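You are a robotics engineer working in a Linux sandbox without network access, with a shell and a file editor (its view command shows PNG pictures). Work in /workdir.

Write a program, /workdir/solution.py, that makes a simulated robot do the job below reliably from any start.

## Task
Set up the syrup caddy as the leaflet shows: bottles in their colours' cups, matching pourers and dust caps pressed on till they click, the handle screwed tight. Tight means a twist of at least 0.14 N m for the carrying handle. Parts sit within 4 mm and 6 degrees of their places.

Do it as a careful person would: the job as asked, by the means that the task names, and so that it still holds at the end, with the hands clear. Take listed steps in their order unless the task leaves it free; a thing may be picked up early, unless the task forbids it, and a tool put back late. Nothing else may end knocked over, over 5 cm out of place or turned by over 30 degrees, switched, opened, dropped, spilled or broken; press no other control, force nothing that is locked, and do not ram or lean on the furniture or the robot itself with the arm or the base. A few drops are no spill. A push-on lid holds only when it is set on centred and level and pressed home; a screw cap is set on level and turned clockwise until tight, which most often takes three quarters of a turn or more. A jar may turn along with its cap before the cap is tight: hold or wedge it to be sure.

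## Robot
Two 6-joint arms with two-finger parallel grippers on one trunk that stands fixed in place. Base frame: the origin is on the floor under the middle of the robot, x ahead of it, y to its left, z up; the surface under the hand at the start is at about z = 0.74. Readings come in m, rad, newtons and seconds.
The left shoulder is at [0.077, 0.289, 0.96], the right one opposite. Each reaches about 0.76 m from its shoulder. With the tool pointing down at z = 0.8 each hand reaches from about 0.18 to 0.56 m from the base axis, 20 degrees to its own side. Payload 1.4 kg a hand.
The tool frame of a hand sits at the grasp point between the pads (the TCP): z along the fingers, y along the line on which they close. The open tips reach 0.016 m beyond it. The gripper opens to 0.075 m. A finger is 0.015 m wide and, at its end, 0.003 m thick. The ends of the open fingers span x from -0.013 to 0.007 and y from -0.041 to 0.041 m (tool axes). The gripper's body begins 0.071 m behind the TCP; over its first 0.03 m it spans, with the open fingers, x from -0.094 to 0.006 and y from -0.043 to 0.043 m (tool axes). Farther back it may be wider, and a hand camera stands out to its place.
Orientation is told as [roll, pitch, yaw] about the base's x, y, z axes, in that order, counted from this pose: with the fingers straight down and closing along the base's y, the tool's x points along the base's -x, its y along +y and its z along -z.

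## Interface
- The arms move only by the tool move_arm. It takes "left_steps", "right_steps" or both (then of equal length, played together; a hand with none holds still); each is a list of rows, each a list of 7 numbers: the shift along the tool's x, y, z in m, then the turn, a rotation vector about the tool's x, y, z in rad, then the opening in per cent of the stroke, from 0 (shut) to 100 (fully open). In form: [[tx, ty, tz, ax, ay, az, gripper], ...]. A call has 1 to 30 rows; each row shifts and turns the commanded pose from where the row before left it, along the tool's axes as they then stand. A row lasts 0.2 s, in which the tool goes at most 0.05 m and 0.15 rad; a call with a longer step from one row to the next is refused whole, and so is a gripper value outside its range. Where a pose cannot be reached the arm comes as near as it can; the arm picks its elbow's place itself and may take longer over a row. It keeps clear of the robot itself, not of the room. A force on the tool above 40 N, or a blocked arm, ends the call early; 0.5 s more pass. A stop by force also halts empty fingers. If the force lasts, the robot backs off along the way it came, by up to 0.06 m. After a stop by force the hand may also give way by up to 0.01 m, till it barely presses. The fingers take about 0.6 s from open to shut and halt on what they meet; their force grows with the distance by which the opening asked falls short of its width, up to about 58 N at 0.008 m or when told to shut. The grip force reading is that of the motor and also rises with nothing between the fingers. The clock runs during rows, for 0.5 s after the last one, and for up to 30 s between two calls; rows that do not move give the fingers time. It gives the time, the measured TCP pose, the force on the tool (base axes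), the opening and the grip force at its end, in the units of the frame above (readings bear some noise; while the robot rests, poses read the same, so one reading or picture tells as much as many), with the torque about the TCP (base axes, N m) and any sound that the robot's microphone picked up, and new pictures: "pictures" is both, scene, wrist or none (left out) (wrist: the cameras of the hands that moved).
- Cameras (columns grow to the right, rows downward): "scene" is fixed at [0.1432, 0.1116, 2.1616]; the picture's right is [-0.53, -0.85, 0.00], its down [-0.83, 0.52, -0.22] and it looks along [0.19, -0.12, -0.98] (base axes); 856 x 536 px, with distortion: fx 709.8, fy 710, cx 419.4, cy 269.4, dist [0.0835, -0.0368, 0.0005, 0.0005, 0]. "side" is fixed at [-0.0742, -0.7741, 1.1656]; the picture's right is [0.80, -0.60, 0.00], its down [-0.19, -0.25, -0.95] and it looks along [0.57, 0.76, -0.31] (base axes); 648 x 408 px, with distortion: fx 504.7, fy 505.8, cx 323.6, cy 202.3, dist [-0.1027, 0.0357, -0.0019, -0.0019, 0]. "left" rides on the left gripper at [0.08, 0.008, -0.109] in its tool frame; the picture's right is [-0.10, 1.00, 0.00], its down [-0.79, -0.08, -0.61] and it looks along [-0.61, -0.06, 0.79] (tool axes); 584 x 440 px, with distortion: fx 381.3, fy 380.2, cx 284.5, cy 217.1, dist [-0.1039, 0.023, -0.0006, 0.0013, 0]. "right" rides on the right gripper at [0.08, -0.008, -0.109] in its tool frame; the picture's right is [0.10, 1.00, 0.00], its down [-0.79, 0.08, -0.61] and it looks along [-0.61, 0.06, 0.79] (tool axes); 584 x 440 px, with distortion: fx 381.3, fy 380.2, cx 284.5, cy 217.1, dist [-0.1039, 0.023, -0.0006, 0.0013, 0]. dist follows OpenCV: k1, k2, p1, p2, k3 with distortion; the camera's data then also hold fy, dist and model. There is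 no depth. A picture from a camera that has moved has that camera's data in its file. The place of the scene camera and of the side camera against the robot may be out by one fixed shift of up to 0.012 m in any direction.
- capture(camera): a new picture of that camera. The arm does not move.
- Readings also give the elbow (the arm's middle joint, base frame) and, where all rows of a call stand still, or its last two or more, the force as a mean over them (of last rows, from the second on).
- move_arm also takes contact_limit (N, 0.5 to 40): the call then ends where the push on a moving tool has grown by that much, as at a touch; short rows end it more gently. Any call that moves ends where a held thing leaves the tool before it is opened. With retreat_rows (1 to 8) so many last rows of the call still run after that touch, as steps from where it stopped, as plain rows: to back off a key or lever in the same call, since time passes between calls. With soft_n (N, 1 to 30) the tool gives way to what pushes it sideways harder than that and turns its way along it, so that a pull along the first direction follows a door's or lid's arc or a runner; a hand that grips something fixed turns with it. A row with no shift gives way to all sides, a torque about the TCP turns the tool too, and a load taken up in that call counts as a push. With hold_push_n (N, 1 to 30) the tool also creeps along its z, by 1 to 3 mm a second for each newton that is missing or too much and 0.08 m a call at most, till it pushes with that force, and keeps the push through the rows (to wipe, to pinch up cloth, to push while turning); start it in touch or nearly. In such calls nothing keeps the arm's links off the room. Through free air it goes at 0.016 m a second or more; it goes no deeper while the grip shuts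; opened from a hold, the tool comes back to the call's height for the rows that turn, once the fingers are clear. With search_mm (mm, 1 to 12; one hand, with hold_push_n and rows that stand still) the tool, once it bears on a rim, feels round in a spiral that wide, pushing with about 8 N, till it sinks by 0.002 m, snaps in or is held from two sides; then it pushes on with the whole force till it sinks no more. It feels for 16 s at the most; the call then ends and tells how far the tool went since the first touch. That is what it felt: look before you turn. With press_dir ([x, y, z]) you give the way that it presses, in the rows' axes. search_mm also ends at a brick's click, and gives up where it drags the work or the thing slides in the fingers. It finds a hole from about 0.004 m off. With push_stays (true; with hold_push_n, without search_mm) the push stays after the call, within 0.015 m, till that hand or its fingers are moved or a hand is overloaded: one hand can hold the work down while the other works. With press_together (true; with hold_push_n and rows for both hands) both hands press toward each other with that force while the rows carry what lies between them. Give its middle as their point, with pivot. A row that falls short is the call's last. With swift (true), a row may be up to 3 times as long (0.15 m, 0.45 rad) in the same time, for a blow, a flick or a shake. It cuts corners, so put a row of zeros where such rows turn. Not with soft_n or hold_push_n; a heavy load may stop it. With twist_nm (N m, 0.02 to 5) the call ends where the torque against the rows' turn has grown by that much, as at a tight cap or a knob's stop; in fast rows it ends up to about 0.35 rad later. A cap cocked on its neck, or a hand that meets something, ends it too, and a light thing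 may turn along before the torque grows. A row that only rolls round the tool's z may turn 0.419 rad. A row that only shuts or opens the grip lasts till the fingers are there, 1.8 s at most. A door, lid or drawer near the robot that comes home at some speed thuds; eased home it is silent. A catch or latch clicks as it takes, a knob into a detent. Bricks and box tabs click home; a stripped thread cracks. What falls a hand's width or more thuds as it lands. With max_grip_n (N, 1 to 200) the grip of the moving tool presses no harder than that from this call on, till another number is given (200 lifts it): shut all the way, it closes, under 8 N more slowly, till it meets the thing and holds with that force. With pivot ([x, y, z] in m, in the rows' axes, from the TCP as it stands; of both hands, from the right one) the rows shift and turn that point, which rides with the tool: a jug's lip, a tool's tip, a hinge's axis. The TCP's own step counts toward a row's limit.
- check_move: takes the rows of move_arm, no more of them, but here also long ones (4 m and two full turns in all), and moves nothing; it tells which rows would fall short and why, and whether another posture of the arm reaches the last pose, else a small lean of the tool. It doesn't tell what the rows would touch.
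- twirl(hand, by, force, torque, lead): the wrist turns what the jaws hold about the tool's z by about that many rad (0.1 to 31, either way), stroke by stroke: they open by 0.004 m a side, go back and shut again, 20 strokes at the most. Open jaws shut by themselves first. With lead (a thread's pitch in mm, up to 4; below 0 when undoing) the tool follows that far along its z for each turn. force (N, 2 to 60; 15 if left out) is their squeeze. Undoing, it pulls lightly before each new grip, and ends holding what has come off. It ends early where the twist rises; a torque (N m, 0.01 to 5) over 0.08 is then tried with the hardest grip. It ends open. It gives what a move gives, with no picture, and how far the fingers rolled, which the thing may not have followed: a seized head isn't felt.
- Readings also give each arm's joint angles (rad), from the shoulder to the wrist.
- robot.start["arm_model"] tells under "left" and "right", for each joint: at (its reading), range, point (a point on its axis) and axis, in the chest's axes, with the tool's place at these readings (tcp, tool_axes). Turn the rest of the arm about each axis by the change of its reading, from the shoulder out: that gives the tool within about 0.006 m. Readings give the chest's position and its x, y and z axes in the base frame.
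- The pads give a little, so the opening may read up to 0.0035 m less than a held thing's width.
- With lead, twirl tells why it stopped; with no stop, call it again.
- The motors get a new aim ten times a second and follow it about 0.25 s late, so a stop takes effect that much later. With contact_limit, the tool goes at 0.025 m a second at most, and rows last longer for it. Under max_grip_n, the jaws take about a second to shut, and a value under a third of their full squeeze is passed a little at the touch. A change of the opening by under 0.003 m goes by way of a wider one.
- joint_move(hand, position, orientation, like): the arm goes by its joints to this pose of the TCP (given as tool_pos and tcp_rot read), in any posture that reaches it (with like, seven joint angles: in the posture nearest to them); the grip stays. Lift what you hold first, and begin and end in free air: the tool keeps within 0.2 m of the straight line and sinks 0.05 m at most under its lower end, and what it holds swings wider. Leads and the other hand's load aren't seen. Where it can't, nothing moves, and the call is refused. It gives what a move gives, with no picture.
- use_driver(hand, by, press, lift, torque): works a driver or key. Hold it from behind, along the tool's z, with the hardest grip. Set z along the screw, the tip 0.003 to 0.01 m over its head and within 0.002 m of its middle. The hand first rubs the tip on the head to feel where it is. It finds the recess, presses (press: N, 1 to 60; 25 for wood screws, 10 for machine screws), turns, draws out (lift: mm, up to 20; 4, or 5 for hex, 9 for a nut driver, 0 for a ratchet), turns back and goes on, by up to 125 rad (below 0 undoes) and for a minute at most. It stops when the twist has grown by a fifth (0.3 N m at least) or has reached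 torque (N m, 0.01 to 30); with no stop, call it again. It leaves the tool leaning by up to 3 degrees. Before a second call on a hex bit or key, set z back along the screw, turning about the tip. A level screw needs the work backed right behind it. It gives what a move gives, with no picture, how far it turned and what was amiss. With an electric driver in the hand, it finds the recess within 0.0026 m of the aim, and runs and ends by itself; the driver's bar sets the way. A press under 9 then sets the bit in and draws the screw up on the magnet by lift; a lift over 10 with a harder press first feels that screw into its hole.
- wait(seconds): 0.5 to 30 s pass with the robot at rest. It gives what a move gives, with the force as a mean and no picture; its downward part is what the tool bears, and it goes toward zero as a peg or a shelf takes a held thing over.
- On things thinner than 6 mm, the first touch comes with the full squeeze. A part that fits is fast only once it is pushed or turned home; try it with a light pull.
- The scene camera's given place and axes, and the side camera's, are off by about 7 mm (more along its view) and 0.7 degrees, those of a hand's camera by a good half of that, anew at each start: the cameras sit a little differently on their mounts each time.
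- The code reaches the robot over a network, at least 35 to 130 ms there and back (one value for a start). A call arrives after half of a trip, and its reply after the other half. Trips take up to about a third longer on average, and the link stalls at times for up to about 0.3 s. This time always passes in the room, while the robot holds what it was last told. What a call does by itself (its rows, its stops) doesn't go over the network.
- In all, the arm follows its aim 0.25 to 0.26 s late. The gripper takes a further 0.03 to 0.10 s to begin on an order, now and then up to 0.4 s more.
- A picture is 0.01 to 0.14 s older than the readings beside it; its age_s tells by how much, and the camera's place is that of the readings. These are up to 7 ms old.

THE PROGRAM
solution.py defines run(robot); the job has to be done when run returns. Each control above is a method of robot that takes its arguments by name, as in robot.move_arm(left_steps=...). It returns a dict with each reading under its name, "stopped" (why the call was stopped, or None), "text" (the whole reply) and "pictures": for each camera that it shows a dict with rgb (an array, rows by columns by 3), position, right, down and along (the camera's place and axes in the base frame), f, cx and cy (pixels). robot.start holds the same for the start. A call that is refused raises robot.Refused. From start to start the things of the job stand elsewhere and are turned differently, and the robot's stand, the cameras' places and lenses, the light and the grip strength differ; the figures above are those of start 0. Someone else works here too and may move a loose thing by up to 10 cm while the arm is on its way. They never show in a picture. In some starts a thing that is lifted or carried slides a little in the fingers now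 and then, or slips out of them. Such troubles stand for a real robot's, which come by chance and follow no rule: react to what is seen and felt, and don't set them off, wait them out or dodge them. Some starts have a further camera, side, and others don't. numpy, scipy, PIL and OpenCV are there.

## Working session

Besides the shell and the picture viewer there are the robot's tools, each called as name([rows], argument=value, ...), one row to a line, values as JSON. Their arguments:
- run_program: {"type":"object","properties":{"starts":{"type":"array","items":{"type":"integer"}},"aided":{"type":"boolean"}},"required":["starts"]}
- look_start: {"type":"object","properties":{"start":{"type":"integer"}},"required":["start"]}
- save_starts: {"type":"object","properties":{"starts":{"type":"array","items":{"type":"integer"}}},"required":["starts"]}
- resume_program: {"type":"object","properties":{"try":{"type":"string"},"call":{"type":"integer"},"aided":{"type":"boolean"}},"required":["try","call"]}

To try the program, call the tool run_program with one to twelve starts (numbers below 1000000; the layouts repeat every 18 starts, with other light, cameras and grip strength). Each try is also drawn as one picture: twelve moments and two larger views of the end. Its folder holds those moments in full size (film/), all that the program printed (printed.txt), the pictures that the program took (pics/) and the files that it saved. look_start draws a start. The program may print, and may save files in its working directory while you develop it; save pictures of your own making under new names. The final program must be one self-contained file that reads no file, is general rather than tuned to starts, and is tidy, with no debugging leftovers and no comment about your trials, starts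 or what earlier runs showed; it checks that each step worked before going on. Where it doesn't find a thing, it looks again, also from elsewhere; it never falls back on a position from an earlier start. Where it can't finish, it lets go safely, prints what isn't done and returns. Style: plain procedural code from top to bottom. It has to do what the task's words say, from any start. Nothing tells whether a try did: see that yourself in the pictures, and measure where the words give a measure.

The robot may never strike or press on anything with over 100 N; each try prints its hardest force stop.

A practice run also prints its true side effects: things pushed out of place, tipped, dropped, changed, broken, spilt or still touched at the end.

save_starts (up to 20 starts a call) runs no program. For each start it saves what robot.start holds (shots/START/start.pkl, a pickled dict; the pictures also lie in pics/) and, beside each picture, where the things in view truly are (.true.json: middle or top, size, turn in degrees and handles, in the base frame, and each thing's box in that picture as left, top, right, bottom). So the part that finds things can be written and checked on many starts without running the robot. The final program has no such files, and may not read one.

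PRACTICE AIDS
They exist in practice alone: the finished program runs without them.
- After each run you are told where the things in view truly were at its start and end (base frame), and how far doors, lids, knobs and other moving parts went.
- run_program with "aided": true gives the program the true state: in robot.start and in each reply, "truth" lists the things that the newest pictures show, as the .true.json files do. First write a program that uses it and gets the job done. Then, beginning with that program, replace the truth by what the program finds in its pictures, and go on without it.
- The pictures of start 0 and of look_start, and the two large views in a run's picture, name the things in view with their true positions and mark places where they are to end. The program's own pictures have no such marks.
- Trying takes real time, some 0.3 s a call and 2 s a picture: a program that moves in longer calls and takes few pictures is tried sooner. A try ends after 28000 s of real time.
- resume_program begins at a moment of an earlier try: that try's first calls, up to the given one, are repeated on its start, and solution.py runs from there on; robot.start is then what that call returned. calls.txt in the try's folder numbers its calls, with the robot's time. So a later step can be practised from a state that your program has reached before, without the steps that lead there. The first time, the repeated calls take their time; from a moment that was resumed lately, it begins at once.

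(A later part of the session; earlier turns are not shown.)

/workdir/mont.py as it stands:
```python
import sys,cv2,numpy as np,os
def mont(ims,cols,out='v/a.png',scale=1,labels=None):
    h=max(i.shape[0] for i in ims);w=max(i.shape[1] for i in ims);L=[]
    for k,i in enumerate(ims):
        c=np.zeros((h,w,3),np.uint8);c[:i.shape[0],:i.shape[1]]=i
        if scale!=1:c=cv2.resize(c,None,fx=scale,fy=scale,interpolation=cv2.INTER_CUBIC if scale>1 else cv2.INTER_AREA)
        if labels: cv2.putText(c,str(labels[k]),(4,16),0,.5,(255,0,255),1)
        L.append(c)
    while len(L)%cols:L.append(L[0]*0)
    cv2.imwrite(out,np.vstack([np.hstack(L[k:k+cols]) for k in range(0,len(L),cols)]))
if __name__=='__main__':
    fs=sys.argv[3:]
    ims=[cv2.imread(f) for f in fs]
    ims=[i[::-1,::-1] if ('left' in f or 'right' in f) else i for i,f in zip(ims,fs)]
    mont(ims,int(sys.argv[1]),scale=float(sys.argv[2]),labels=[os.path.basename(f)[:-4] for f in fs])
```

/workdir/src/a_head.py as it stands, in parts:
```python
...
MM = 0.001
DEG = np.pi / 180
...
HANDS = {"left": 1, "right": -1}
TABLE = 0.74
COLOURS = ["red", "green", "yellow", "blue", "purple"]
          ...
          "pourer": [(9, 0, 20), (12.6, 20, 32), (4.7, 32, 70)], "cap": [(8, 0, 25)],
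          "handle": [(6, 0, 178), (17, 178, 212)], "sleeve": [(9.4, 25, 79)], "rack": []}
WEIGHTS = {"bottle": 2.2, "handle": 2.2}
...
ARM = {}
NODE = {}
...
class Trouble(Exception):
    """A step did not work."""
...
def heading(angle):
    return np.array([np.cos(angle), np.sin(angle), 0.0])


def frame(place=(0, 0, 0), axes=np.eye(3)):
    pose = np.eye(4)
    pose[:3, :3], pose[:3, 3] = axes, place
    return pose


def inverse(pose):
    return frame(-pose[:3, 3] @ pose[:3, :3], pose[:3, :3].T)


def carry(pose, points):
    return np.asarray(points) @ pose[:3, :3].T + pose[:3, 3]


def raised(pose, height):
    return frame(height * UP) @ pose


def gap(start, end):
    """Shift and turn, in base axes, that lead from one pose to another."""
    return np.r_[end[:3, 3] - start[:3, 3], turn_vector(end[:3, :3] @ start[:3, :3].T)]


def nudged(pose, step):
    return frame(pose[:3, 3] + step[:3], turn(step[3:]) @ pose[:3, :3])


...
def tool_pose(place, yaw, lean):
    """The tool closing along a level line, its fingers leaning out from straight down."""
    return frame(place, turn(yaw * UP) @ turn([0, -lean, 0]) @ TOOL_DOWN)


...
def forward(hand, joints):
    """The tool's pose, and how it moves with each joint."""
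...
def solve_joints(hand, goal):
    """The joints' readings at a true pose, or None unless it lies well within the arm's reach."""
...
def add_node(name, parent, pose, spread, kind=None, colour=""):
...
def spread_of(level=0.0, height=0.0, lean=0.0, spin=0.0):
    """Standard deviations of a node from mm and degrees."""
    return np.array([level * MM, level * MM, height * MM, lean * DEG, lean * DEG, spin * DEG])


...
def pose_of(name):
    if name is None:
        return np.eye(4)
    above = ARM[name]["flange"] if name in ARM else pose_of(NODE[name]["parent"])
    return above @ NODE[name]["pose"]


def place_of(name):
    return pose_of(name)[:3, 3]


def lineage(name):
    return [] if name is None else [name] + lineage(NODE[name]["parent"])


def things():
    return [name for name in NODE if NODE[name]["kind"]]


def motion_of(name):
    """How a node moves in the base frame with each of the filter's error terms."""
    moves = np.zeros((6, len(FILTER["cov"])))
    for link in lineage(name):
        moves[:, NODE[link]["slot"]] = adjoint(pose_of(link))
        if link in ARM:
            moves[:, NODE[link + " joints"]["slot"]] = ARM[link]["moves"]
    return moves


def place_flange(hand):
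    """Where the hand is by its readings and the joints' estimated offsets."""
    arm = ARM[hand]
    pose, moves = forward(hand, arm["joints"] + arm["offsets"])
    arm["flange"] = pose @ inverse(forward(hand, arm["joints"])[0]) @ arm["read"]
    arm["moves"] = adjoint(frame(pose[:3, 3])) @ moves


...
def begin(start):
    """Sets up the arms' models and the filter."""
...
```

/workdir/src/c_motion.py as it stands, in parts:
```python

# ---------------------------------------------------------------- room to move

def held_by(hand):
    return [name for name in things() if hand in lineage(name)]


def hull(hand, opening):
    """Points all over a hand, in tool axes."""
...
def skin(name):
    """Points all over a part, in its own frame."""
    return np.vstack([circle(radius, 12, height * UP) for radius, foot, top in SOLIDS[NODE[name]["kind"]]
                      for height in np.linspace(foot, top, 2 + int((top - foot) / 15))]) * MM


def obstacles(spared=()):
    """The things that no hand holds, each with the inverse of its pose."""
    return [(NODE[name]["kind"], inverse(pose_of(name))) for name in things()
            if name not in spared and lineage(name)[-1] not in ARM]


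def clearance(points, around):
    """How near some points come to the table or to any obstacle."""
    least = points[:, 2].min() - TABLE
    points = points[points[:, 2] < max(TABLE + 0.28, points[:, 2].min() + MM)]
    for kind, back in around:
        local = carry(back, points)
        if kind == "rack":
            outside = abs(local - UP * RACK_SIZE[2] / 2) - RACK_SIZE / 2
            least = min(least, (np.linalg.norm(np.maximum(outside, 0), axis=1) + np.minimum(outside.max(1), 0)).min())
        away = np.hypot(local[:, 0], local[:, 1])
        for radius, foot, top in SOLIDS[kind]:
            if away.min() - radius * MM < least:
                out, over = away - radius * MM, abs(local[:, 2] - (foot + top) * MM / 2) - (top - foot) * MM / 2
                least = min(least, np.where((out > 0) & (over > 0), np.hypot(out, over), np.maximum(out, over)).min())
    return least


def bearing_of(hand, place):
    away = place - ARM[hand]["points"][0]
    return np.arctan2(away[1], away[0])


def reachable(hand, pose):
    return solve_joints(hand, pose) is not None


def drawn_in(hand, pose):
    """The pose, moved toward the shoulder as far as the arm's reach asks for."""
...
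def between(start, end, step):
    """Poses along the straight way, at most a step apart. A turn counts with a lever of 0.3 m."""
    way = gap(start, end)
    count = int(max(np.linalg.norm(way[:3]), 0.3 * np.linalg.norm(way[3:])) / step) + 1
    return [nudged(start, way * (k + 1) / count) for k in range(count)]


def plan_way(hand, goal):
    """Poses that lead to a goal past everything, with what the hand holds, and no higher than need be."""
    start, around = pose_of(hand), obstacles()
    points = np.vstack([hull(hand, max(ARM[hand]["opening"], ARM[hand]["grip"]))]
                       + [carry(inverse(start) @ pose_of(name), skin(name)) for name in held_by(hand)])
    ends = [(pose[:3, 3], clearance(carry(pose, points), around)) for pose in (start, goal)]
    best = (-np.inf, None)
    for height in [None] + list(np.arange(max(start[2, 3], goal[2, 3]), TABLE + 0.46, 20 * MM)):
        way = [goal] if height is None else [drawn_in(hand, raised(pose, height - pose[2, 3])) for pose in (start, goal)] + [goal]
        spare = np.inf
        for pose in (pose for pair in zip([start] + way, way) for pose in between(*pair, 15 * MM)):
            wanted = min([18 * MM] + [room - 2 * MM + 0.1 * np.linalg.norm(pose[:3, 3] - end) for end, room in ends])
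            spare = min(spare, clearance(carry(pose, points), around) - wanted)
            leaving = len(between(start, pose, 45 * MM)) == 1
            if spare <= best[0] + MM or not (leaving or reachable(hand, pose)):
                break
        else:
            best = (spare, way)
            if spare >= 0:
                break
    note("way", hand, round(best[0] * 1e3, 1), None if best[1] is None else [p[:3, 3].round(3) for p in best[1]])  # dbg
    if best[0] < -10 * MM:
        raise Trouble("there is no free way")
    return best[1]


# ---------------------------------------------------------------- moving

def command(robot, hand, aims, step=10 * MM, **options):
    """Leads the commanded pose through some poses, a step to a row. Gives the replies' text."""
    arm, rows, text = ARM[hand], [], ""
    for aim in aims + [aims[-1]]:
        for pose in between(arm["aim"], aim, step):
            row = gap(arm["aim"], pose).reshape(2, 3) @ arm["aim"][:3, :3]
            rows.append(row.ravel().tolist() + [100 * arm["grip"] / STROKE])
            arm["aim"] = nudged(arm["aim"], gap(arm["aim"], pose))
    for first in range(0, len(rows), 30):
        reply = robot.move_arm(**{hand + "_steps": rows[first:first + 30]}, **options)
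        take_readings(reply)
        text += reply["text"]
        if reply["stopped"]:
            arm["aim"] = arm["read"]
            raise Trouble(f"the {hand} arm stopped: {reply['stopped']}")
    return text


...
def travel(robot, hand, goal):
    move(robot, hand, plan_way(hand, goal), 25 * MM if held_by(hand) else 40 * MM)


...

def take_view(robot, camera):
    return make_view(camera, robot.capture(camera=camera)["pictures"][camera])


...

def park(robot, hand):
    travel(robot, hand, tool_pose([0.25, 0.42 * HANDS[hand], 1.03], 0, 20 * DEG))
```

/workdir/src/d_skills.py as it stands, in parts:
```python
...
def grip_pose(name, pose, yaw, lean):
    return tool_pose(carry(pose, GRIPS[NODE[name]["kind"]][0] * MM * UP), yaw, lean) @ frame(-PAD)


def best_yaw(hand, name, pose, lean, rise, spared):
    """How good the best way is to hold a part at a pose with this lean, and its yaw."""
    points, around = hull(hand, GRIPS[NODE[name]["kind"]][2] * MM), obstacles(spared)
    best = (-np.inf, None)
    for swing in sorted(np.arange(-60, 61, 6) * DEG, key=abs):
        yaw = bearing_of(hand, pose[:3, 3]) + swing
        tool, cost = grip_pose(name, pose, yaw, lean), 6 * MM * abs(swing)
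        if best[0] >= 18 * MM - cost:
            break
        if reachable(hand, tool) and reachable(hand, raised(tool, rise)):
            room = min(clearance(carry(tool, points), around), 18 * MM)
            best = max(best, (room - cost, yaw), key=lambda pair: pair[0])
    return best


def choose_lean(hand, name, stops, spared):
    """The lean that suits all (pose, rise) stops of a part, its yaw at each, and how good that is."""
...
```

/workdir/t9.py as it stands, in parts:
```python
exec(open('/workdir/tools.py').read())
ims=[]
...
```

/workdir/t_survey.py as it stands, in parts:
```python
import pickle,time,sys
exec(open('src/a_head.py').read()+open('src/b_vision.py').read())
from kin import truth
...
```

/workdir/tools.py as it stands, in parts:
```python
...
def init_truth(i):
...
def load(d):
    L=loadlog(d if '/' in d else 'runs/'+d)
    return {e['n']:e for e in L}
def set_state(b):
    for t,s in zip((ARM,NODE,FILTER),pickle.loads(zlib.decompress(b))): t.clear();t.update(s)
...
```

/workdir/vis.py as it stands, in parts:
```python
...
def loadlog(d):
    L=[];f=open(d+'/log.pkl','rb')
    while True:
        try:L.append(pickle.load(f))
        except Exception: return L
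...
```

View /workdir/v/a.png

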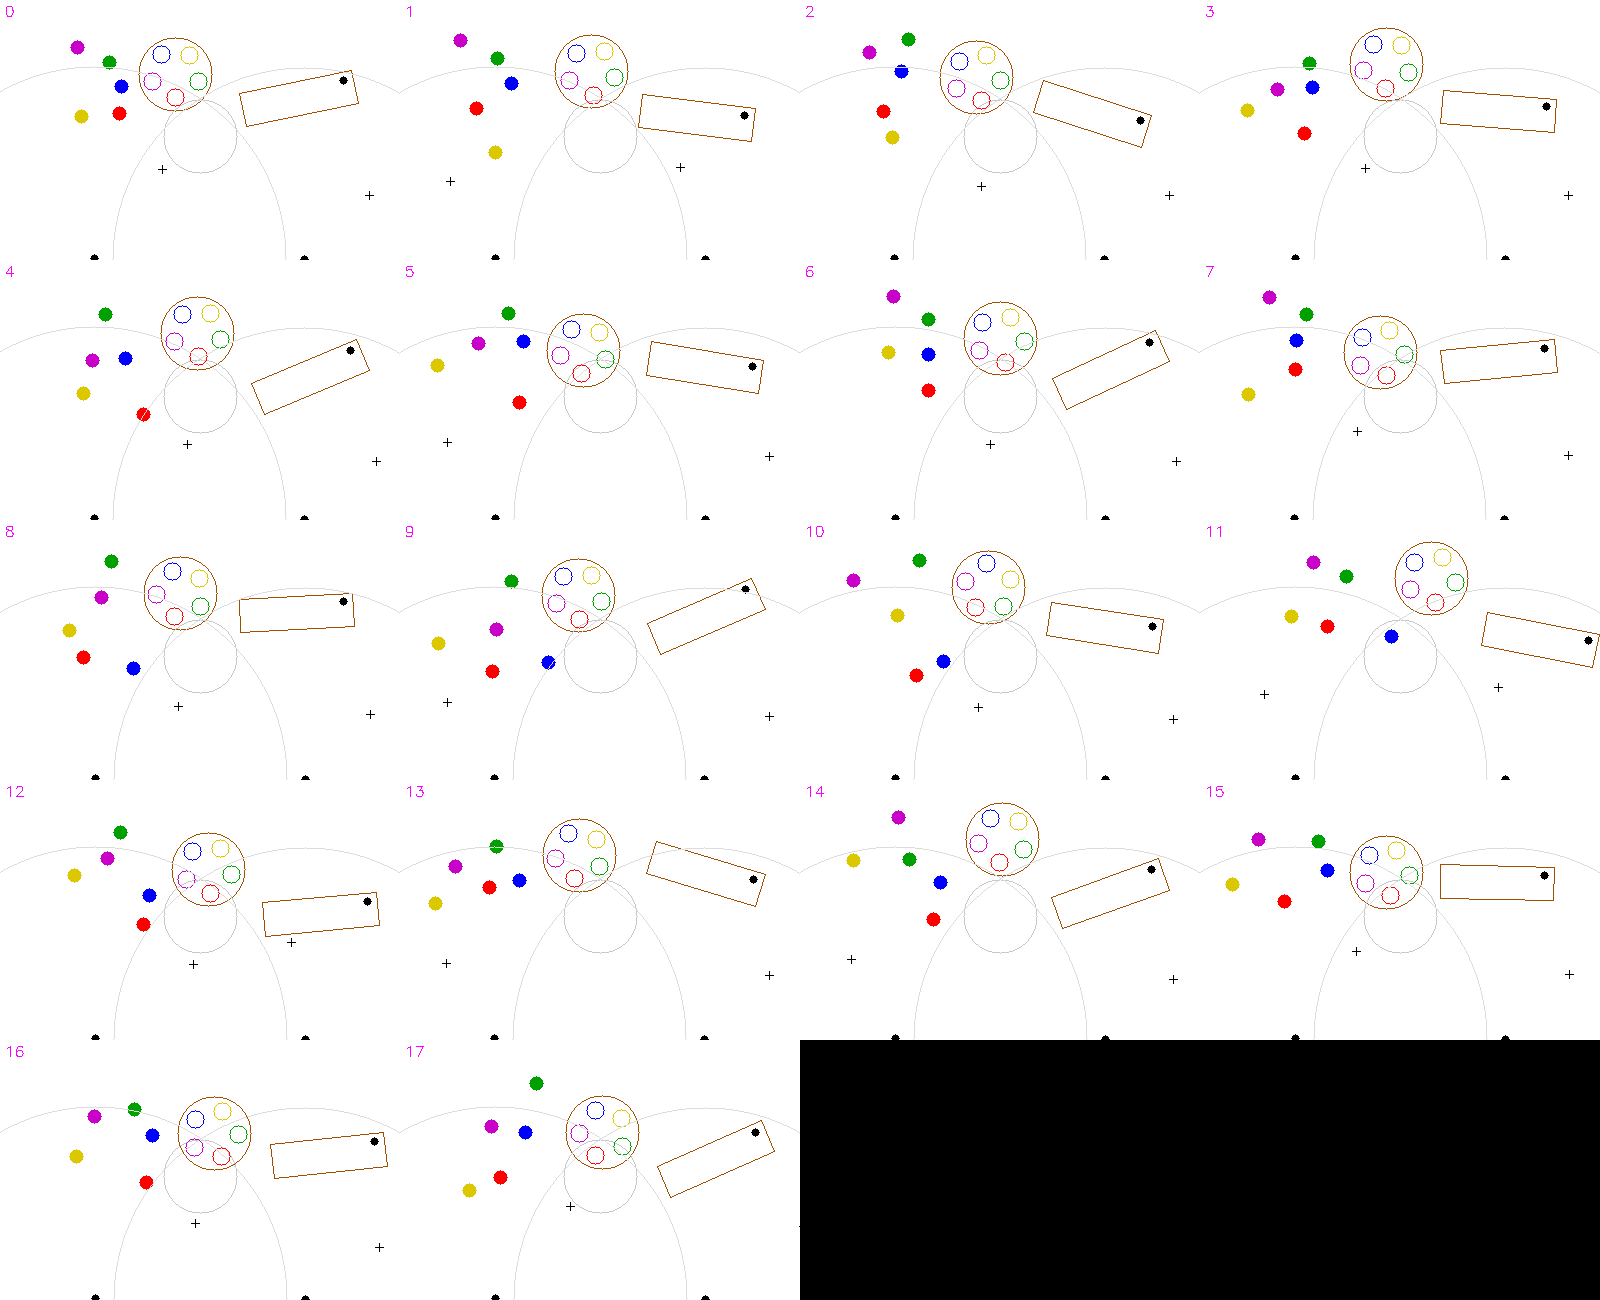

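```bash
cd /workdir && grep -n "CHECKPOINT" runs/006_start0/notes.txt | head -3; sed -n '/CHECKPOINT red bottle/,/RESULT/p' runs/006_start0/notes.txt | cut -c1-170; sed -n '/CHECKPOINT red pourer/,/RESULT/p;/CHECKPOINT red cap/,/RESULT/p' runs/007_start0/notes.txt | grep -v TRUTH | cut -c1-150; tail -3 runs/010_start0/calls.txt | cut -c1-200; tail -12 runs/010_start0/notes.txt | cut -c1-150
```

```text
31:26 CHECKPOINT yellow bottle
62:54 CHECKPOINT red bottle
93:84 CHECKPOINT blue bottle
54 CHECKPOINT red bottle
54 lean red bottle (25, array([-10., -46.]), np.float64(18.0))
54 way left 5.4 [array([ 0.458, -0.017,  0.918]), array([0.46 , 0.233, 0.918]), array([0.46 , 0.233, 0.891])]
56    look left  0.3s bBot5 gBot8 pBot6 rBot5 Cad9 bCup8
56    TRUTH red bottle true [475 231 801] tilt 0 est-true [ 8.2 -2.1 -0. ] est tilt 0.0
58    look left  0.3s bBot7 gBot9 pBot8 rBot6
58    TRUTH red bottle true [475 231 801] tilt 0 est-true [ 8.1 -2.1 -0. ] est tilt 0.0
59 settled 1 [ 0.4 -0.7  0.9 -1.8  3.5 -0.8]
60 gripped red bottle 0.0424 [-0.2  0.3 -1.2  2.6  0.5 -5.2]
62    look left  0.2s gBot3 pBot7 rBot5 bCup9
62    TRUTH red bottle true [471 233 827] tilt 1 est-true [ 7.5 -1.7  0.7] est tilt 0.9
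62 way left 2.0 [array([0.476, 0.232, 0.896]), array([0.346, 0.005, 0.896]), array([0.346, 0.005, 0.876])]
64    look left  0.3s rBot6 yBot7 Cad8 bCup8 pCup8 rCup9 yCup9 gPou8
64    TRUTH red bottle true [338   9 858] tilt 1 est-true [ 5.4 -0.7  0.7] est tilt 0.8
66    look left  0.3s rBot6 yBot7 Cad9 bCup8 pCup8 rCup9 yCup9 gPou7
66    TRUTH red bottle true [338   9 846] tilt 1 est-true [ 5.4 -1.   0.8] est tilt 0.8
70 settled 4 [ 0.  -0.5  0.2 -2.2  1.4  2.8]
71   lower [ 0.1  0.3 23.5] tilt 0.0 F [0.1 0.4 1. ] lag [  2.   -4.7   2.8 -17.4  -6.4   4.2] 0.0424
72   lower [-0.1  0.4 20.7] tilt 0.0 F [-0.3  1.1  2.2] lag [  2.2  -4.9   2.6 -15.5  -8.1  -0.7] 0.0424
73   lower [-0.3 -0.1 17.4] tilt 0.0 F [0.8 1.1 2.3] lag [  2.2  -4.7   2.9 -13.7  -7.3  -3. ] 0.0424
74   lower [ 0.1 -0.2 14.9] tilt 0.0 F [ 0.4 -0.1  2.3] lag [  2.   -4.8   2.5 -12.6  -7.4  -7.3] 0.0424
75   lower [-0.4  0.1 12.2] tilt 0.0 F [-0.3  0.3  1.3] lag [  2.1  -4.3   2.1 -17.8 -10.9  -5.3] 0.0424
76   lower [0.1 0.7 9.3] tilt 0.0 F [0.5 0.4 1.6] lag [  2.2  -5.3   2.1 -14.4 -12.7  -2.4] 0.0424
77   lower [-0.6 -0.5  6.1] tilt 0.0 F [-0.3  0.9  1.1] lag [  2.3  -4.1   2.3 -15.5 -11.2  -1.9] 0.0424
78   lower [-0.4  0.5  2.7] tilt 0.0 F [ 0.2 -0.1  1.2] lag [  2.7  -4.6   2.7 -16.3 -12.1  -0. ] 0.0424
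79   lower [-0.4  0.4  0.6] tilt 0.0 F [-1.7  1.9  5.4] lag [  2.8  -4.5   1.8 -18.2 -14.    1.3] 0.0424
80    look left  0.3s rBot7 yBot7 Cad9 bCup8 pCup8 rCup9 yCup8 gPou6
80    TRUTH red bottle true [341   5 823] tilt 0 est-true [ 5.4 -0.9  0.7] est tilt 0.0
84    look left  0.3s rBot6 yBot6 Cad9 bCap9 gCap9 pCap9 rCap9 yCap9 bCup8 pCup8 rCup9 yCup8 Han6 bPou8 gPou8 pPou7 rPou6 yPou7 Sle8
84    TRUTH red bottle true [341   5 823] tilt 0 est-true [ 5.2 -0.4  0.4] est tilt 0.0
84 RESULT red bottle [-0.6  0.9  0.4] 0.0
314 CHECKPOINT red pourer
314 lean red pourer (25, array([ 5., 47.]), np.float64(18.0))
314 way right 6.6 [array([ 0.518, -0.256,  0.876])]
316    look right 0.2s bCap9 gCap9 pCap9 rCap9 yCap9 Han0 gPou9 rPou9 Sle7
318    look right 0.2s gCap9 pCap9 yCap9 gPou9 rPou9
319 settled 1 [ 1.  -0.2  0.  -3.   0.4  2.3]
320 gripped red pourer 0.007 [-0.7 -0.4 -0.3  2.9 -0.3 -2.3]
322    look right 0.2s gCap9 pCap9 rCap9 yCap9 gPou9 rPou9
322 way right 0.0 [array([ 0.537, -0.254,  0.952]), array([0.343, 0.   , 0.952]), array([0.343, 0.   , 0.952])]
324    look right 0.3s bBot6 gBot3 pBot4 rBot1 yBot4 Cad8 bCup9 pCup8 yCup7 bPou8 rPou9 yPou8
325    look left  0.3s bBot6 gBot6 pBot7 rBot7 yBot5 Cad6 bCup9 gCup7 pCup8 rCup9 Han3 bPou8 pPou7 rPou9 yPou6
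327    look right 0.3s bBot6 gBot3 pBot4 rBot3 yBot4 Cad9 bCup8 pCup7 yCup8 bPou7 rPou9 yPou8
328    look left  0.3s bBot6 gBot6 pBot7 rBot7 yBot5 Cad7 bCup9 gCup7 pCup9 rCup9 Han3 bPou9 pPou7 rPou9 yPou6
329 settled 1 [ 0.3 -0.2  0.2  0.3 -1.9  2.6]
330   lower [-0.3 -0.1 20.7] tilt 0.0 F [1.1 0.1 0.8] lag [ 2.8 -0.5  0.4  1.7 -1.5  2.3] 0.007
331   lower [-0.3  0.9 18.5] tilt 0.0 F [ 0.6 -1.2  0.3] lag [ 2.4 -1.4 -0.4  0.5 -1.1  3.6] 0.007
332   lower [-0.1 -0.  15.5] tilt 0.0 F [0.1 0.6 0.4] lag [ 2.5 -1.  -0.5  1.3 -2.8  5. ] 0.007
333   lower [ 0.2 -1.  11.9] tilt 0.0 F [ 0.3  0.6 -0.1] lag [ 2.7 -0.1  0.1  1.7 -6.5  6.5] 0.007
334   lower [-0.8 -0.1  9.8] tilt 0.0 F [0.4 0.7 1.2] lag [ 3.4 -0.8 -0.8 -1.  -3.3  3.8] 0.007
335   lower [-0.9  0.2  7.9] tilt 0.0 F [-0.1 -0.5  0.4] lag [ 3.7 -1.4 -1.9 -2.2 -3.   3.3] 0.007
336   lower [ 0.2 -0.3  3.7] tilt 0.0 F [-0.1 -0.4  0.4] lag [ 3.4 -0.6 -0.7 -3.3 -2.6  4.8] 0.007
337   lower [-0.2 -0.2  2.4] tilt 0.0 F [0.  0.1 1.1] lag [ 3.6 -0.7 -0.4 -4.5 -2.3  3.3] 0.007
338   lower [-0.1 -0.3  2.3] tilt 0.0 F [-0.2 -0.4  0.9] lag [ 3.7 -0.5 -1.2 -4.2 -3.4  2.8] 0.007
339   lower [-0.3  0.3  0.1] tilt 0.0 F [-1.4 -1.4  1.5] lag [ 3.7 -1.  -0.  -4.1 -1.9  3.3] 0.007
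340    !! None ['heard: snap']
340   lower [-0.3 -0.8 -0.8] tilt 0.0 F [-0.6  0.   2.6] lag [ 4.3 -0.4 -0.1 -3.4 -4.7  2.5] 0.007
341    look right 0.3s bBot7 gBot6 pBot4 rBot5 yBot6 Cad8 bCup9 pCup7 yCup7 bPou7 rPou8 yPou7
345    look right 0.3s bBot6 gBot5 pBot4 rBot5 yBot4 Cad8 bCup8 pCup8 yCup7 bPou9 pPou8 rPou9 yPou8
346    look left  0.3s bBot6 gBot6 pBot6 rBot7 yBot5 Cad7 bCup9 gCup7 pCup9 rCup9 Han3 bPou9 pPou7 rPou8 yPou6
346 RESULT red pourer [-0.5  0.2 -0.7] 0.0
506 CHECKPOINT red cap
506 lean red cap (35, array([-8., 47.]), np.float64(15.9))
506 way right 21.0 [array([ 0.481, -0.361,  0.866])]
508    look right 0.2s rCap9 Han0 Sle9
510    look right 0.2s rCap9 Han0 Sle9
513 settled 3 [-0.   0.3  0.5  1.3 -3.3 -2.9]
514 gripped red cap 0.0151 [ 0.3 -0.3 -0.5 -0.   1.1  4.1]
516    look right 0.2s rCap9 Han0 Sle8
516 way right 0.9 [array([ 0.485, -0.362,  1.136]), array([ 0.343, -0.001,  1.136]), array([ 0.343, -0.001,  0.976])]
519    look right 0.3s bBot6 pBot5 yBot6 Cad8 bCap9 rCap9 yCap9 bCup8 bPou8 gPou9 pPou7 rPou9 yPou8
520    look left  0.3s bBot5 gBot7 pBot7 rBot6 yBot5 Cad7 bCap9 pCap9 bCup9 gCup7 pCup8 rCup9 Han9 bPou9 gPou8 pPou6 rPou7 yPou6
522    look right 0.3s bBot6 pBot5 rBot2 yBot6 Cad8 bCap9 rCap8 yCap9 bCup8 pCup9 bPou7 gPou9 pPou8 rPou9 yPou7
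523    look left  0.3s bBot6 gBot6 pBot7 rBot6 yBot5 Cad7 bCap9 pCap9 bCup8 gCup6 pCup8 rCup9 Han9 bPou9 gPou8 pPou6 rPou7 yPou6
530 settled 6 [-0.1  0.6  0.8 -2.4 -2.4 -4.3]
531   lower [ 0.1  0.7 25.4] tilt 0.0 F [-0.6  0.5 -0.3] lag [ 3.1 -1.4  1.2 -3.1 -5.   0.2] 0.0147
532   lower [ 0.8  0.4 22.9] tilt 0.0 F [ 0.4  0.  -0.3] lag [ 2.5 -1.   0.7 -1.9 -4.6 -0.4] 0.0147
533   lower [ 0.5  0.7 19.2] tilt 0.0 F [-0.7 -0.1  1.1] lag [ 2.1 -1.3  1.4 -1.1 -3.8 -1.6] 0.0147
534   lower [ 0.1 -0.6 14.2] tilt 0.0 F [ 0.4 -0.8  0.2] lag [ 2.8 -0.8  3.4 -0.8 -4.9  1.1] 0.0147
535   lower [ 0.3  0.2 12.8] tilt 0.0 F [-1.9 -0.6 -0.8] lag [ 2.3 -1.   1.8 -1.6 -3.7  1.9] 0.0147
536   lower [ 0.1 -0.5 11.1] tilt 0.0 F [-0.6 -0.9  0.4] lag [ 2.7 -0.6  0.5 -0.4 -4.6  2.7] 0.0147
537   lower [-0.4 -0.7  8.1] tilt 0.0 F [ 0.9 -0.4 -0.1] lag [ 3.4 -0.6  0.4  1.4 -4.9  3.1] 0.0147
538   lower [-0.6  0.2  5.3] tilt 0.0 F [-0.7  0.3  0. ] lag [ 3.3 -1.2  0.3 -0.1 -3.7  3.1] 0.0147
539   lower [0.6 3.5 5.6] tilt 0.8 F [-1.  -0.6  3.7] lag [  0.7  -3.1  -0.9 -11.4   5.6   4.2] 0.0147
540   lower [0.9 3.4 5.4] tilt 1.0 F [-1.8 -1.5  2.5] lag [ -0.6  -3.9  -1.7 -18.6  13.1   7.5] 0.0147
541   lower [0.9 3.2 5.3] tilt 1.1 F [-0.5 -0.2  3.5] lag [ -1.7  -4.6  -2.6 -27.   18.7   4.5] 0.0147
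542   lower [0.7 2.1 4.9] tilt 0.7 F [-0.4 -1.2  3.7] lag [ -2.1  -4.8  -3.2 -28.3  20.8   5. ] 0.0147
543   lower [0.3 1.8 4.5] tilt 0.6 F [-1.1  0.   5.5] lag [ -2.5  -5.3  -3.8 -31.8  22.8   2.6] 0.0147
544   lower [-0.2  3.1  4.5] tilt 0.5 F [-0.8 -0.5  5.9] lag [ -3.4  -7.2  -4.8 -35.1  26.3  -0.2] 0.0147
545   lower [-0.1  3.   4.6] tilt 0.6 F [-0.5 -0.4  7.3] lag [ -4.3  -8.2  -5.8 -40.1  31.   -2.1] 0.0147
546   lower [-0.4  2.9  4.5] tilt 0.7 F [-0.8 -1.4  6.8] lag [ -4.7  -9.4  -6.6 -43.9  38.3   1.5] 0.0148
547   lower [1.  2.2 3.9] tilt 0.6 F [-1.5 -0.3  8. ] lag [ -6.   -9.2  -7.1 -48.   41.2   4.4] 0.0148
548   lower [0.  1.8 3.9] tilt 0.3 F [-1.2 -0.8  8.1] lag [ -6.  -10.   -8.1 -48.6  41.8   4.2] 0.0148
549   lower [0.3 0.8 3.6] tilt 0.3 F [-0.1 -1.1  9.2] lag [ -6.1  -9.7  -8.8 -50.9  44.3   5.1] 0.0148
550    !! None ['heard: snap']
550   lower [-0.2  0.4  2.9] tilt 0.0 F [-0.4 -0.4 10.2] lag [ -5.7  -9.9  -9.  -50.7  46.4   5.9] 0.0148
551    look right 0.3s bBot6 gBot3 pBot5 rBot5 yBot6 Cad8 bCap9 pCap9 rCap9 yCap9 bCup9 pCup5 yCup8 bPou6 gPou8 pPou9 rPou6 yPou7
555    look right 0.3s bBot5 pBot7 yBot4 Cad8 bCap9 pCap9 rCap9 yCap9 bCup8 bPou9 gPou9 pPou8 rPou9 yPou8
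556    look left  0.3s bBot6 gBot6 pBot7 rBot7 yBot5 Cad7 bCap9 pCap9 rCap9 bCup9 gCup6 pCup8 rCup9 Han9 bPou9 gPou8 pPou7 rPou7 yPou6
556 RESULT red cap [0.5 0.8 3.9] 0.0
827 1016.7 s move_arm
828 1017.8 s move_arm
829 1019.2 s move_arm
816 turn 1376 [ 1.2 -0.3  1.1] tilt 0.4 [2.6 2.3 1.2] [-0.14  0.22  0.06] lag 7 0.0325
817 turn 1392 [ 1.5 -1.2  1.1] tilt 0.0 [0.8 1.3 2.7] [-0.16 -0.09  0.04] lag -0 0.0325
818 turn 1408 [ 1.7 -2.2  0.9] tilt 0.0 [-1.1 -0.2  1.9] [-0.08 -0.3   0.02] lag -9 0.0325
819 turn 1424 [ 1.1 -3.4  1. ] tilt 0.0 [-2.5  1.3  0.2] [-0.58 -0.24  0.1 ] lag -13 0.0325
820 turn 1440 [ 0.9 -3.7  1.1] tilt 0.0 [-1.9 -0.3 -0.5] [-0.3  -0.27  0.12] lag -12 0.0325
821 turn 1456 [ 0.3 -3.9  1.2] tilt 0.1 [-2.4 -0.1  1.1] [-0.48 -0.11  0.21] lag -28 0.0325
825    look right 0.3s bBot5 pBot6 rBot3 Cad9 bCap9 gCap9 pCap9 rCap9 yCap9 bCup7 pCup8 Han6 bPou8 pPou8 rPou8 yPou9
825 STROKE 14 [0.  0.  1.2] 0.4
827 settled 2 [-0.4 -0.2 -0.  -5.   1.7 -1. ]
829 turn 1472 [ 1.3 -0.1  1.6] tilt 2.0 [4.4 0.2 1.4] [-0.02  0.53  1.  ] lag -70 0.0325
829 CHECKPOINT tight held
829 END real 228 s cpu 8 s
```

```bash
cd /workdir && cat > t10.py <<'EOF'
exec(open('/workdir/tools.py').read())
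import re,collections
C=collections.Counter()
for d in glob.glob('runs/0*'):
    if not os.path.exists(d+'/log.pkl'): continue
    for e in loadlog(d):
        for l in e['out'].get('text','').split('\n'):
            C[re.sub(r'-?[\d.]+','#',l)[:260]]+=1
for k,v in C.most_common(): print(v,k)
print(e['out'].keys())
EOF
python3 t10.py; df -h . | tail -1; du -sh runs/007_start0/*
```

```text
1198 time_s: #
1198 left_tool_pos: [#, #, #]
1198 left_tcp_rot: [#, #, #]
1198 left_ft_force: [#, #, #]
1198 left_torque: [#, #, #]
1198 left_opening: #
1198 left_gripper_force: #
1198 left_joint angles: [#, #, #, #, #, #, #]
1198 left_elbow: [#, #, #]
1198 right_tool_pos: [#, #, #]
1198 right_tcp_rot: [#, #, #]
1198 right_ft_force: [#, #, #]
1198 right_torque: [#, #, #]
1198 right_opening: #
1198 right_gripper_force: #
1198 right_joint angles: [#, #, #, #, #, #, #]
1198 right_elbow: [#, #, #]
1198 chest position: [#, #, #]
1198 chest axes: [[#, #, #], [#, #, #], [#, #, #]]
841 right joints allow a turn about the tool's z of: [#, #]
349 left joints allow a turn about the tool's z of: [#, #]
221 taken
96 left_mean force: [#, #, #]
96 right_mean force: [#, #, #]
12 heard: snap
2 the left forearm leant on something, up to # N
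2 right hand out of reach, approached as far as the arm can: row # (row #: the arm can't take that pose from this posture; short by # m and # rad)
1 right hand out of reach, approached as far as the arm can: row # (row #: the arm would meet the other arm; short by # m and # rad)
1 stops so far: #, the hardest at # N
1 stopped in row # (right hand): the force on the tool passed its limit at # N (the readings are from after the stop); the commanded pose is now the measured one
dict_keys(['stopped', 'text', 'time_s', 'left_tool_pos', 'left_tcp_rot', 'left_ft_force', 'left_torque', 'left_opening', 'left_gripper_force', 'left_joint angles', 'left_elbow', 'right_tool_pos', 'right_tcp_rot', 'right_ft_force', 'right_torque', 'right_opening', 'right_gripper_force', 'right_joint angles', 'right_elbow', "right joints allow a turn about the tool's z of", 'chest position', 'chest axes', 'truth', 'pictures'])
/dev/vda        252G  1.9G   80G   3% /
16K	runs/007_start0/calls.txt
168K	runs/007_start0/cp_191.bin
172K	runs/007_start0/cp_233.bin
180K	runs/007_start0/cp_273.bin
184K	runs/007_start0/cp_314.bin
188K	runs/007_start0/cp_346.bin
192K	runs/007_start0/cp_383.bin
196K	runs/007_start0/cp_426.bin
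204K	runs/007_start0/cp_466.bin
204K	runs/007_start0/cp_506.bin
208K	runs/007_start0/cp_556.bin
212K	runs/007_start0/cp_597.bin
3.0M	runs/007_start0/film
1.4M	runs/007_start0/film.png
58M	runs/007_start0/log.pkl
48K	runs/007_start0/notes.txt
35M	runs/007_start0/pics
0	runs/007_start0/printed.txt
56K	runs/007_start0/solution.py
```

```bash
cd /workdir && cat > t10.py <<'EOF'
exec(open('/workdir/tools.py').read())
for d in sorted(glob.glob('runs/0*')):
    if not os.path.exists(d+'/log.pkl'): continue
    for e in loadlog(d):
        o=e['out']
        for l in o.get('text','').split('\n'):
            if 'leant' in l or 'out of reach' in l: print(d,e.get('n'),l,o['left_tool_pos'],o['left_tcp_rot'],o['left_joint angles'],o['right_tool_pos'],o['right_tcp_rot'])
EOF
python3 t10.py; ls runs/007_start0/pics | head -5; python3 -c "
import pickle;s=pickle.load(open('shots/0/start.pkl','rb'));print(s['arm_model']['left'])"
```

```text
runs/003_start0 72 right hand out of reach, approached as far as the arm can: row 9 (row 9: the arm can't take that pose from this posture; short by 0.012 m and 0.0 rad) [0.2708, 0.4227, 1.029] [0.0, -0.353, 0.0] [-0.562, -0.222, 0.0, 1.819, 1.244, 1.386, -0.534] [0.5126, 0.0656, 0.8438] [0.007, -0.442, 0.353]
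runs/003_start3 72 right hand out of reach, approached as far as the arm can: row 9 (row 9: the arm can't take that pose from this posture; short by 0.018 m and 0.0 rad) [0.2711, 0.4215, 1.0297] [0.006, -0.347, 0.005] [-0.552, -0.223, 0.0, 1.817, 1.244, 1.398, -0.52] [0.536, 0.0308, 0.8403] [0.002, -0.424, 0.354]
runs/008_start0 639 right hand out of reach, approached as far as the arm can: row 3 (row 3: the arm would meet the other arm; short by 0.001 m and 0.07 rad) [0.2695, 0.1062, 0.8362] [-0.002, -0.407, -0.571] [0.763, 0.031, 0.0, 2.412, 0.298, 1.644, 0.176] [0.4025, 0.0083, 0.972] [0.014, -0.626, -0.262]
runs/008_start0 639 the left forearm leant on something, up to 7 N [0.2695, 0.1062, 0.8362] [-0.002, -0.407, -0.571] [0.763, 0.031, 0.0, 2.412, 0.298, 1.644, 0.176] [0.4025, 0.0083, 0.972] [0.014, -0.626, -0.262]
runs/008_start0 640 the left forearm leant on something, up to 6 N [0.2691, 0.1058, 0.8362] [-0.002, -0.407, -0.573] [0.764, 0.031, 0.0, 2.412, 0.298, 1.644, 0.176] [0.4013, 0.0075, 0.973] [0.021, -0.637, -0.207]
223_left.json
223_left.png
225_right.json
225_right.png
227_right.json
{'at': [0.56776, 0.32149, 0.0, 1.5125, 1.30359, 1.56591, 0.56339], 'range': [[-2.58309, 3.01942], [-1.53589, 2.05949], [0.0, 0.0], [0.03491, 3.05433], [-1.53589, 1.53589], [0.03491, 3.10669], [-2.05949, 2.05949]], 'point': [[0.06, 0.3, -0.0409], [0.0768, 0.2892, 0.0], [0.0768, 0.2892, 0.0], [0.1472, 0.2444, 0.2505], [0.3598, 0.1087, 0.2447], [0.3934, 0.0874, 0.1708], [0.3601, 0.1084, 0.1354]], 'axis': [[0.0, 0.0, -1.0], [0.5378, 0.8431, 0.0], [0.0, 0.0, 0.0], [0.5378, 0.8431, 0.0], [0.5378, 0.8431, 0.0], [0.8431, -0.5378, 0.0041], [-0.0008, 0.0063, 1.0]], 'slides': [False, False, False, False, False, False, False], 'tcp': [0.3162, 0.1078, 0.0043], 'tool_axes': [[-1.0, 0.0045,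 -0.0008], [0.0045, 1.0, -0.0063], [0.0008, -0.0063, -1.0]]}
```

```bash
cd /workdir && cat > t11.py <<'EOF'
exec(open('/workdir/tools.py').read())
set_state(open('runs/010_start0/cp_829.bin','rb').read())
print({h:ARM[h]['offsets'].round(3) for h in ARM}, ARM['right']['limits'])
for off in (ARM['right']['offsets'].copy(),np.zeros(6)):
  ARM['right']['offsets']=off
  for c in ([.41,0],[.40,-.02],[.39,-.03]):
    p=frame(c+[TABLE+.029]);b=bearing_of('right',p[:3,3]);out=[]
    for lean in (0,5,10,15,20,25):
        ok=[s for s in range(-130,131,5) if reachable('right',grip_pose('handle',p,b+s*DEG,lean*DEG))]
        out.append((lean,ok[:1],ok[-1:]))
    print(c,out,solve_joints('right',grip_pose('handle',p,b,15*DEG)))
EOF
python3 t11.py
```

```text
{'left': array([ 0.011, -0.002,  0.002, -0.026,  0.013,  0.008]), 'right': array([ 0.009, -0.005,  0.008, -0.022,  0.034, -0.017])} (array([-2.50309, -1.45589,  0.55   , -1.45589,  0.11491, -1.97949]), array([2.93942, 1.97949, 2.97433, 1.45589, 3.02669, 1.97949]))
[0.41, 0] [(0, [], []), (5, [], []), (10, [], []), (15, [-50], [50]), (20, [-65], [65]), (25, [-70], [70])] [0.69943017 0.73036988 0.86043456 1.30820149 1.53710981 0.01705458]
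[0.4, -0.02] [(0, [], []), (5, [], []), (10, [-45], [45]), (15, [-65], [65]), (20, [-75], [75]), (25, [-75], [75])] [0.67971423 0.61499186 1.05169266 1.2323292  1.53710957 0.01705564]
[0.39, -0.03] [(0, [-115], [120]), (5, [], []), (10, [-65], [65]), (15, [-75], [75]), (20, [-80], [80]), (25, [-80], [80])] [0.67650385 0.5459747  1.16029366 1.19274615 1.53710888 0.01705425]
[0.41, 0] [(0, [], []), (5, [], []), (10, [], []), (15, [-55], [55]), (20, [-65], [65]), (25, [-70], [70])] [ 0.70846921  0.72542604  0.86840285  1.28592772  1.57080432 -0.00016738]
[0.4, -0.02] [(0, [], []), (5, [], []), (10, [-55], [55]), (15, [-70], [70]), (20, [-75], [75]), (25, [-75], [75])] [ 0.6887529   0.61008297  1.05958951  1.21009268  1.5708042  -0.0001669 ]
[0.39, -0.03] [(0, [-115], [115]), (5, [], []), (10, [-75], [75]), (15, [-80], [80]), (20, [-80], [80]), (25, [-80], [80])] [ 0.68554236  0.54107143  1.1681793   1.17051571  1.57080357 -0.0001685 ]
```

```bash
cd /workdir && cat > t11.py <<'EOF'
exec(open('/workdir/tools.py').read())
set_state(open('runs/010_start0/cp_829.bin','rb').read())
p=frame([.39,-.03,TABLE+.029]);b=bearing_of('right',p[:3,3])
for lean in (0,1,2,5,8,10):
    g=grip_pose('handle',p,b,lean*DEG);print(lean,g[:3,3],solve_joints('right',g))
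print([s for s in range(-130,131,5) if reachable('right',grip_pose('handle',p,b+s*DEG,0))])
EOF
python3 t11.py
```

```text
0 [ 0.39232275 -0.02810137  0.968     ] None
1 [ 0.39217376 -0.02822315  0.96805068] None
2 [ 0.39202411 -0.02834548  0.968098  ] None
5 [ 0.39157163 -0.02871534  0.96821961] None
8 [ 0.39111484 -0.02908872  0.96831047] [0.67650413 0.71028589 0.89258587 1.4183012  1.53712408 0.01704477]
10 [ 0.39080855 -0.02933909  0.96835383] [0.67650491 0.65921744 0.97682971 1.35022461 1.53711934 0.01704828]
[-115, -110, 110, 115, 120]
```

```bash
cd /workdir && cp -r src src_v1 && python3 - <<'EOF'
import re
p='src/a_head.py';s=open(p).read()
s=s.replace('''"sleeve": [(9.4, 25, 79)], "rack": []}''','''"sleeve": [(9.4, 25, 79)], "rack": [],
          "hand": [(66, -100, 16), (48, -300, -100)], "camera": [(28, -28, 12)]}''')
open(p,'w').write(s)

p='src/c_motion.py';s=open(p).read()
s=s.replace('''def obstacles(spared=()):
    """The things that no hand holds, each with the inverse of its pose."""
    return [(NODE[name]["kind"], inverse(pose_of(name))) for name in things()
            if name not in spared and lineage(name)[-1] not in ARM]
''','''def obstacles(hand, spared=()):
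    """The other hand and the things that this one doesn't hold, each as its kind and the inverse of its pose."""
    other, = set(HANDS) - {hand}
    return ([(NODE[name]["kind"], inverse(pose_of(name))) for name in things() if name not in [*spared, *riders(hand)]]
            + [("hand", inverse(pose_of(other) @ frame([-44 * MM, 0, 0]))), ("camera", inverse(pose_of(other + " camera")))])
''')
s=s.replace('''def held_by(hand):
    return [name for name in things() if hand in lineage(name)]


''','')
s=s.replace('held_by','riders')
s=s.replace('''    points = points[points[:, 2] < max(TABLE + 0.28, points[:, 2].min() + MM)]
    for kind, back in around:
        local = carry(back, points)
''','''    middle = points.mean(0)
    extent = np.linalg.norm(points - middle, axis=1).max()
    for kind, back in around:
        if kind not in ("rack", "caddy", "hand") and np.hypot(*carry(back, middle)[:2]) > extent + least + 30 * MM:
            continue
        local = carry(back, points)
''')
s=s.replace('''    least = points[:, 2].min() - TABLE
''','''    least = min(points[:, 2].min() - TABLE, 2 * ROOM)
''').replace('"""How near some points come to the table or to any obstacle."""','"""How near some points come to the table or to any obstacle, as far as that matters."""')
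a=s.index('def plan_way');b=s.index('# ---------------------------------------------------------------- moving')
s=s[:a]+'''def ways(hand, start, goal):
    """Ways to a goal, the lowest first: straight, over a height, or there also bent toward the shoulder."""
    yield [goal]
    for height in np.arange(max(start[2, 3], goal[2, 3]), TABLE + 0.46, 20 * MM):
        first, last = (drawn_in(hand, raised(pose, height - pose[2, 3])) for pose in (start, goal))
        yield [first, last, goal]
        for share in (0, 0.5, 1):
            bend = nudged(first, share * gap(first, last))
            yield [first, frame(-70 * MM * heading(bearing_of(hand, bend[:3, 3]))) @ bend, last, goal]


def plan_way(hand, goal):
    """Poses that lead to a goal past everything, with what the hand holds."""
    start, around = pose_of(hand), obstacles(hand)
    points = np.vstack([hull(hand, max(ARM[hand]["opening"], ARM[hand]["grip"]))]
                       + [carry(inverse(start) @ pose_of(name), skin(name)) for name in riders(hand)])
    ends = [(pose[:3, 3], clearance(carry(pose, points), around)) for pose in (start, goal)]
    best = (-8 * MM, None)
    for way in ways(hand, start, goal):
        spare, poses = np.inf, [pose for pair in zip([start] + way, way) for pose in between(*pair, 15 * MM)]
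        for pose in poses:
            wanted = min([ROOM] + [room - 2 * MM + 0.1 * np.linalg.norm(pose[:3, 3] - end) for end, room in ends])
            spare = min(spare, clearance(carry(pose, points), around) - wanted)
            if spare <= best[0] + MM:
                break
        else:
            if all(reachable(hand, pose) for pose in poses[3:]):
                best = (spare, way)
            if best[0] >= -MM:
                break
    note("way", hand, round(best[0] * 1e3, 1), None if best[1] is None else [p[:3, 3].round(3).tolist() for p in best[1]])  # dbg
    if best[1] is None:
        raise Trouble(f"the {hand} hand has no free way")
    return best[1]


'''+s[b:]
s=s.replace('''# ---------------------------------------------------------------- room to move
''','''# ---------------------------------------------------------------- room to move

ROOM = 18 * MM

''')
s=s.replace('''        if reply["stopped"]:
            arm["aim"] = arm["read"]
            raise Trouble(f"the {hand} arm stopped: {reply['stopped']}")
''','''        if reply["stopped"] or "out of reach" in reply["text"]:
            arm["aim"] = arm["read"]
            raise Trouble(f"the {hand} arm stopped: {reply['stopped'] or 'out of reach'}")
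''')
a=s.index('def take_view')
s=s[:a]+'''def park(robot, hand):
    goal = tool_pose([0.25, 0.42 * HANDS[hand], 1.03], 0, 20 * DEG)
    if len(between(pose_of(hand), goal, 30 * MM)) > 1:
        travel(robot, hand, goal)
'''
open(p,'w').write(s)
p='src/a_head.py';s=open(p).read()
s=s.replace('''def motion_of(name):''','''def riders(bearer):
    """The things that move with a hand or with a thing, that one included."""
    return [name for name in things() if bearer in lineage(name)]


def motion_of(name):''')
open(p,'w').write(s)
p='src/d_skills.py';s=open(p).read()
s=s.replace('obstacles(spared)','obstacles(hand, spared)').replace('18 * MM - cost','ROOM - cost').replace('around), 18 * MM)','around), ROOM)')
open(p,'w').write(s)
EOF
cat > t12.py <<'EOF'
exec(open('/workdir/tools.py').read())
def note(*a): pass
for i in range(18):
    s=pickle.load(open(f'shots/{i}/start.pkl','rb'));begin(s);init_truth(i)
    ARM['right']['joints']=solve_joints('right',tool_pose([0.25,-0.42,1.03],0,20*DEG));ARM['right']['read']=forward('right',ARM['right']['joints'])[0];place_flange('right')
    NODE['caddy']['pose'][:2,3]=.41,0
    if i==11: NODE['blue bottle']['pose'][:2,3]=.40,.2
    left=sorted(COLOURS,key=lambda c:-np.linalg.norm(place_of(c+' cup')-ARM['left']['points'][0]));out=[];t=time.time()
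    while left:
        best=None
        for c in left:
            n=c+' bottle';r=choose_lean('left',n,[(pose_of(n),.04),(pose_of(c+' cup'),.047)],[n,c+' cup','caddy'])
            if best is None or r[2]>best[1][2]: best=(c,r)
            if r[2]>.008: break
        c,r=best;left.remove(c);add_node(c+' bottle',c+' cup',np.eye(4),spread_of());out.append((c[0],None if r[0] is None else round(r[0]/DEG),round(float(r[2])*1e3,0)))
    print(i,out,'%.1f'%(time.time()-t))
EOF
python3 t12.py
```

```text
0 [('y', 25, 18.0), ('g', 25, 16.0), ('b', 30, 17.0), ('r', 25, 18.0), ('p', 35, 13.0)] 0.5
1 [('y', 25, 18.0), ('g', 30, 16.0), ('b', 25, 17.0), ('r', 25, 18.0), ('p', 40, 14.0)] 0.5
2 [('y', 25, 18.0), ('g', 40, 11.0), ('b', 25, 17.0), ('r', 25, 18.0), ('p', 35, 15.0)] 0.6
3 [('y', 25, 18.0), ('g', 25, 16.0), ('b', 25, 15.0), ('r', 25, 18.0), ('p', 25, 14.0)] 0.4
4 [('y', 25, 18.0), ('g', 30, 14.0), ('b', 25, 17.0), ('r', 25, 18.0), ('p', 25, 15.0)] 0.4
5 [('y', 25, 18.0), ('b', 30, 16.0), ('g', 30, 17.0), ('p', 25, 18.0), ('r', 25, 14.0)] 0.4
6 [('y', 25, 18.0), ('g', 30, 15.0), ('b', 25, 17.0), ('r', 25, 18.0), ('p', 40, 15.0)] 0.5
7 [('y', 25, 18.0), ('g', 30, 14.0), ('b', 25, 17.0), ('r', 25, 18.0), ('p', 40, 15.0)] 0.6
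8 [('y', 25, 18.0), ('b', 35, 16.0), ('g', 40, 13.0), ('p', 25, 18.0), ('r', 25, 15.0)] 0.5
9 [('y', 25, 18.0), ('g', 30, 16.0), ('b', 25, 17.0), ('r', 25, 18.0), ('p', 25, 15.0)] 0.3
10 [('y', 25, 18.0), ('b', 25, 15.0), ('g', 40, 15.0), ('p', 30, 17.0), ('r', 30, 16.0)] 0.6
11 [('y', 25, 18.0), ('g', 35, 14.0), ('b', 25, 18.0), ('r', 25, 18.0), ('p', 35, 15.0)] 0.5
12 [('y', 25, 18.0), ('g', 30, 16.0), ('b', 25, 17.0), ('r', 25, 18.0), ('p', 25, 15.0)] 0.3
13 [('y', 25, 18.0), ('b', 30, 16.0), ('g', 25, 16.0), ('p', 25, 18.0), ('r', 25, 15.0)] 0.4
14 [('y', 25, 18.0), ('b', 25, 16.0), ('g', 30, 17.0), ('p', 40, 15.0), ('r', 25, 14.0)] 0.5
15 [('y', 25, 18.0), ('g', 25, 15.0), ('b', 25, 18.0), ('r', 25, 18.0), ('p', 30, 15.0)] 0.4
16 [('y', 25, 18.0), ('g', 25, 15.0), ('b', 25, 17.0), ('r', 25, 18.0), ('p', 35, 16.0)] 0.3
17 [('y', 25, 18.0), ('b', 30, 15.0), ('g', 40, 15.0), ('p', 25, 17.0), ('r', 25, 15.0)] 0.4
```

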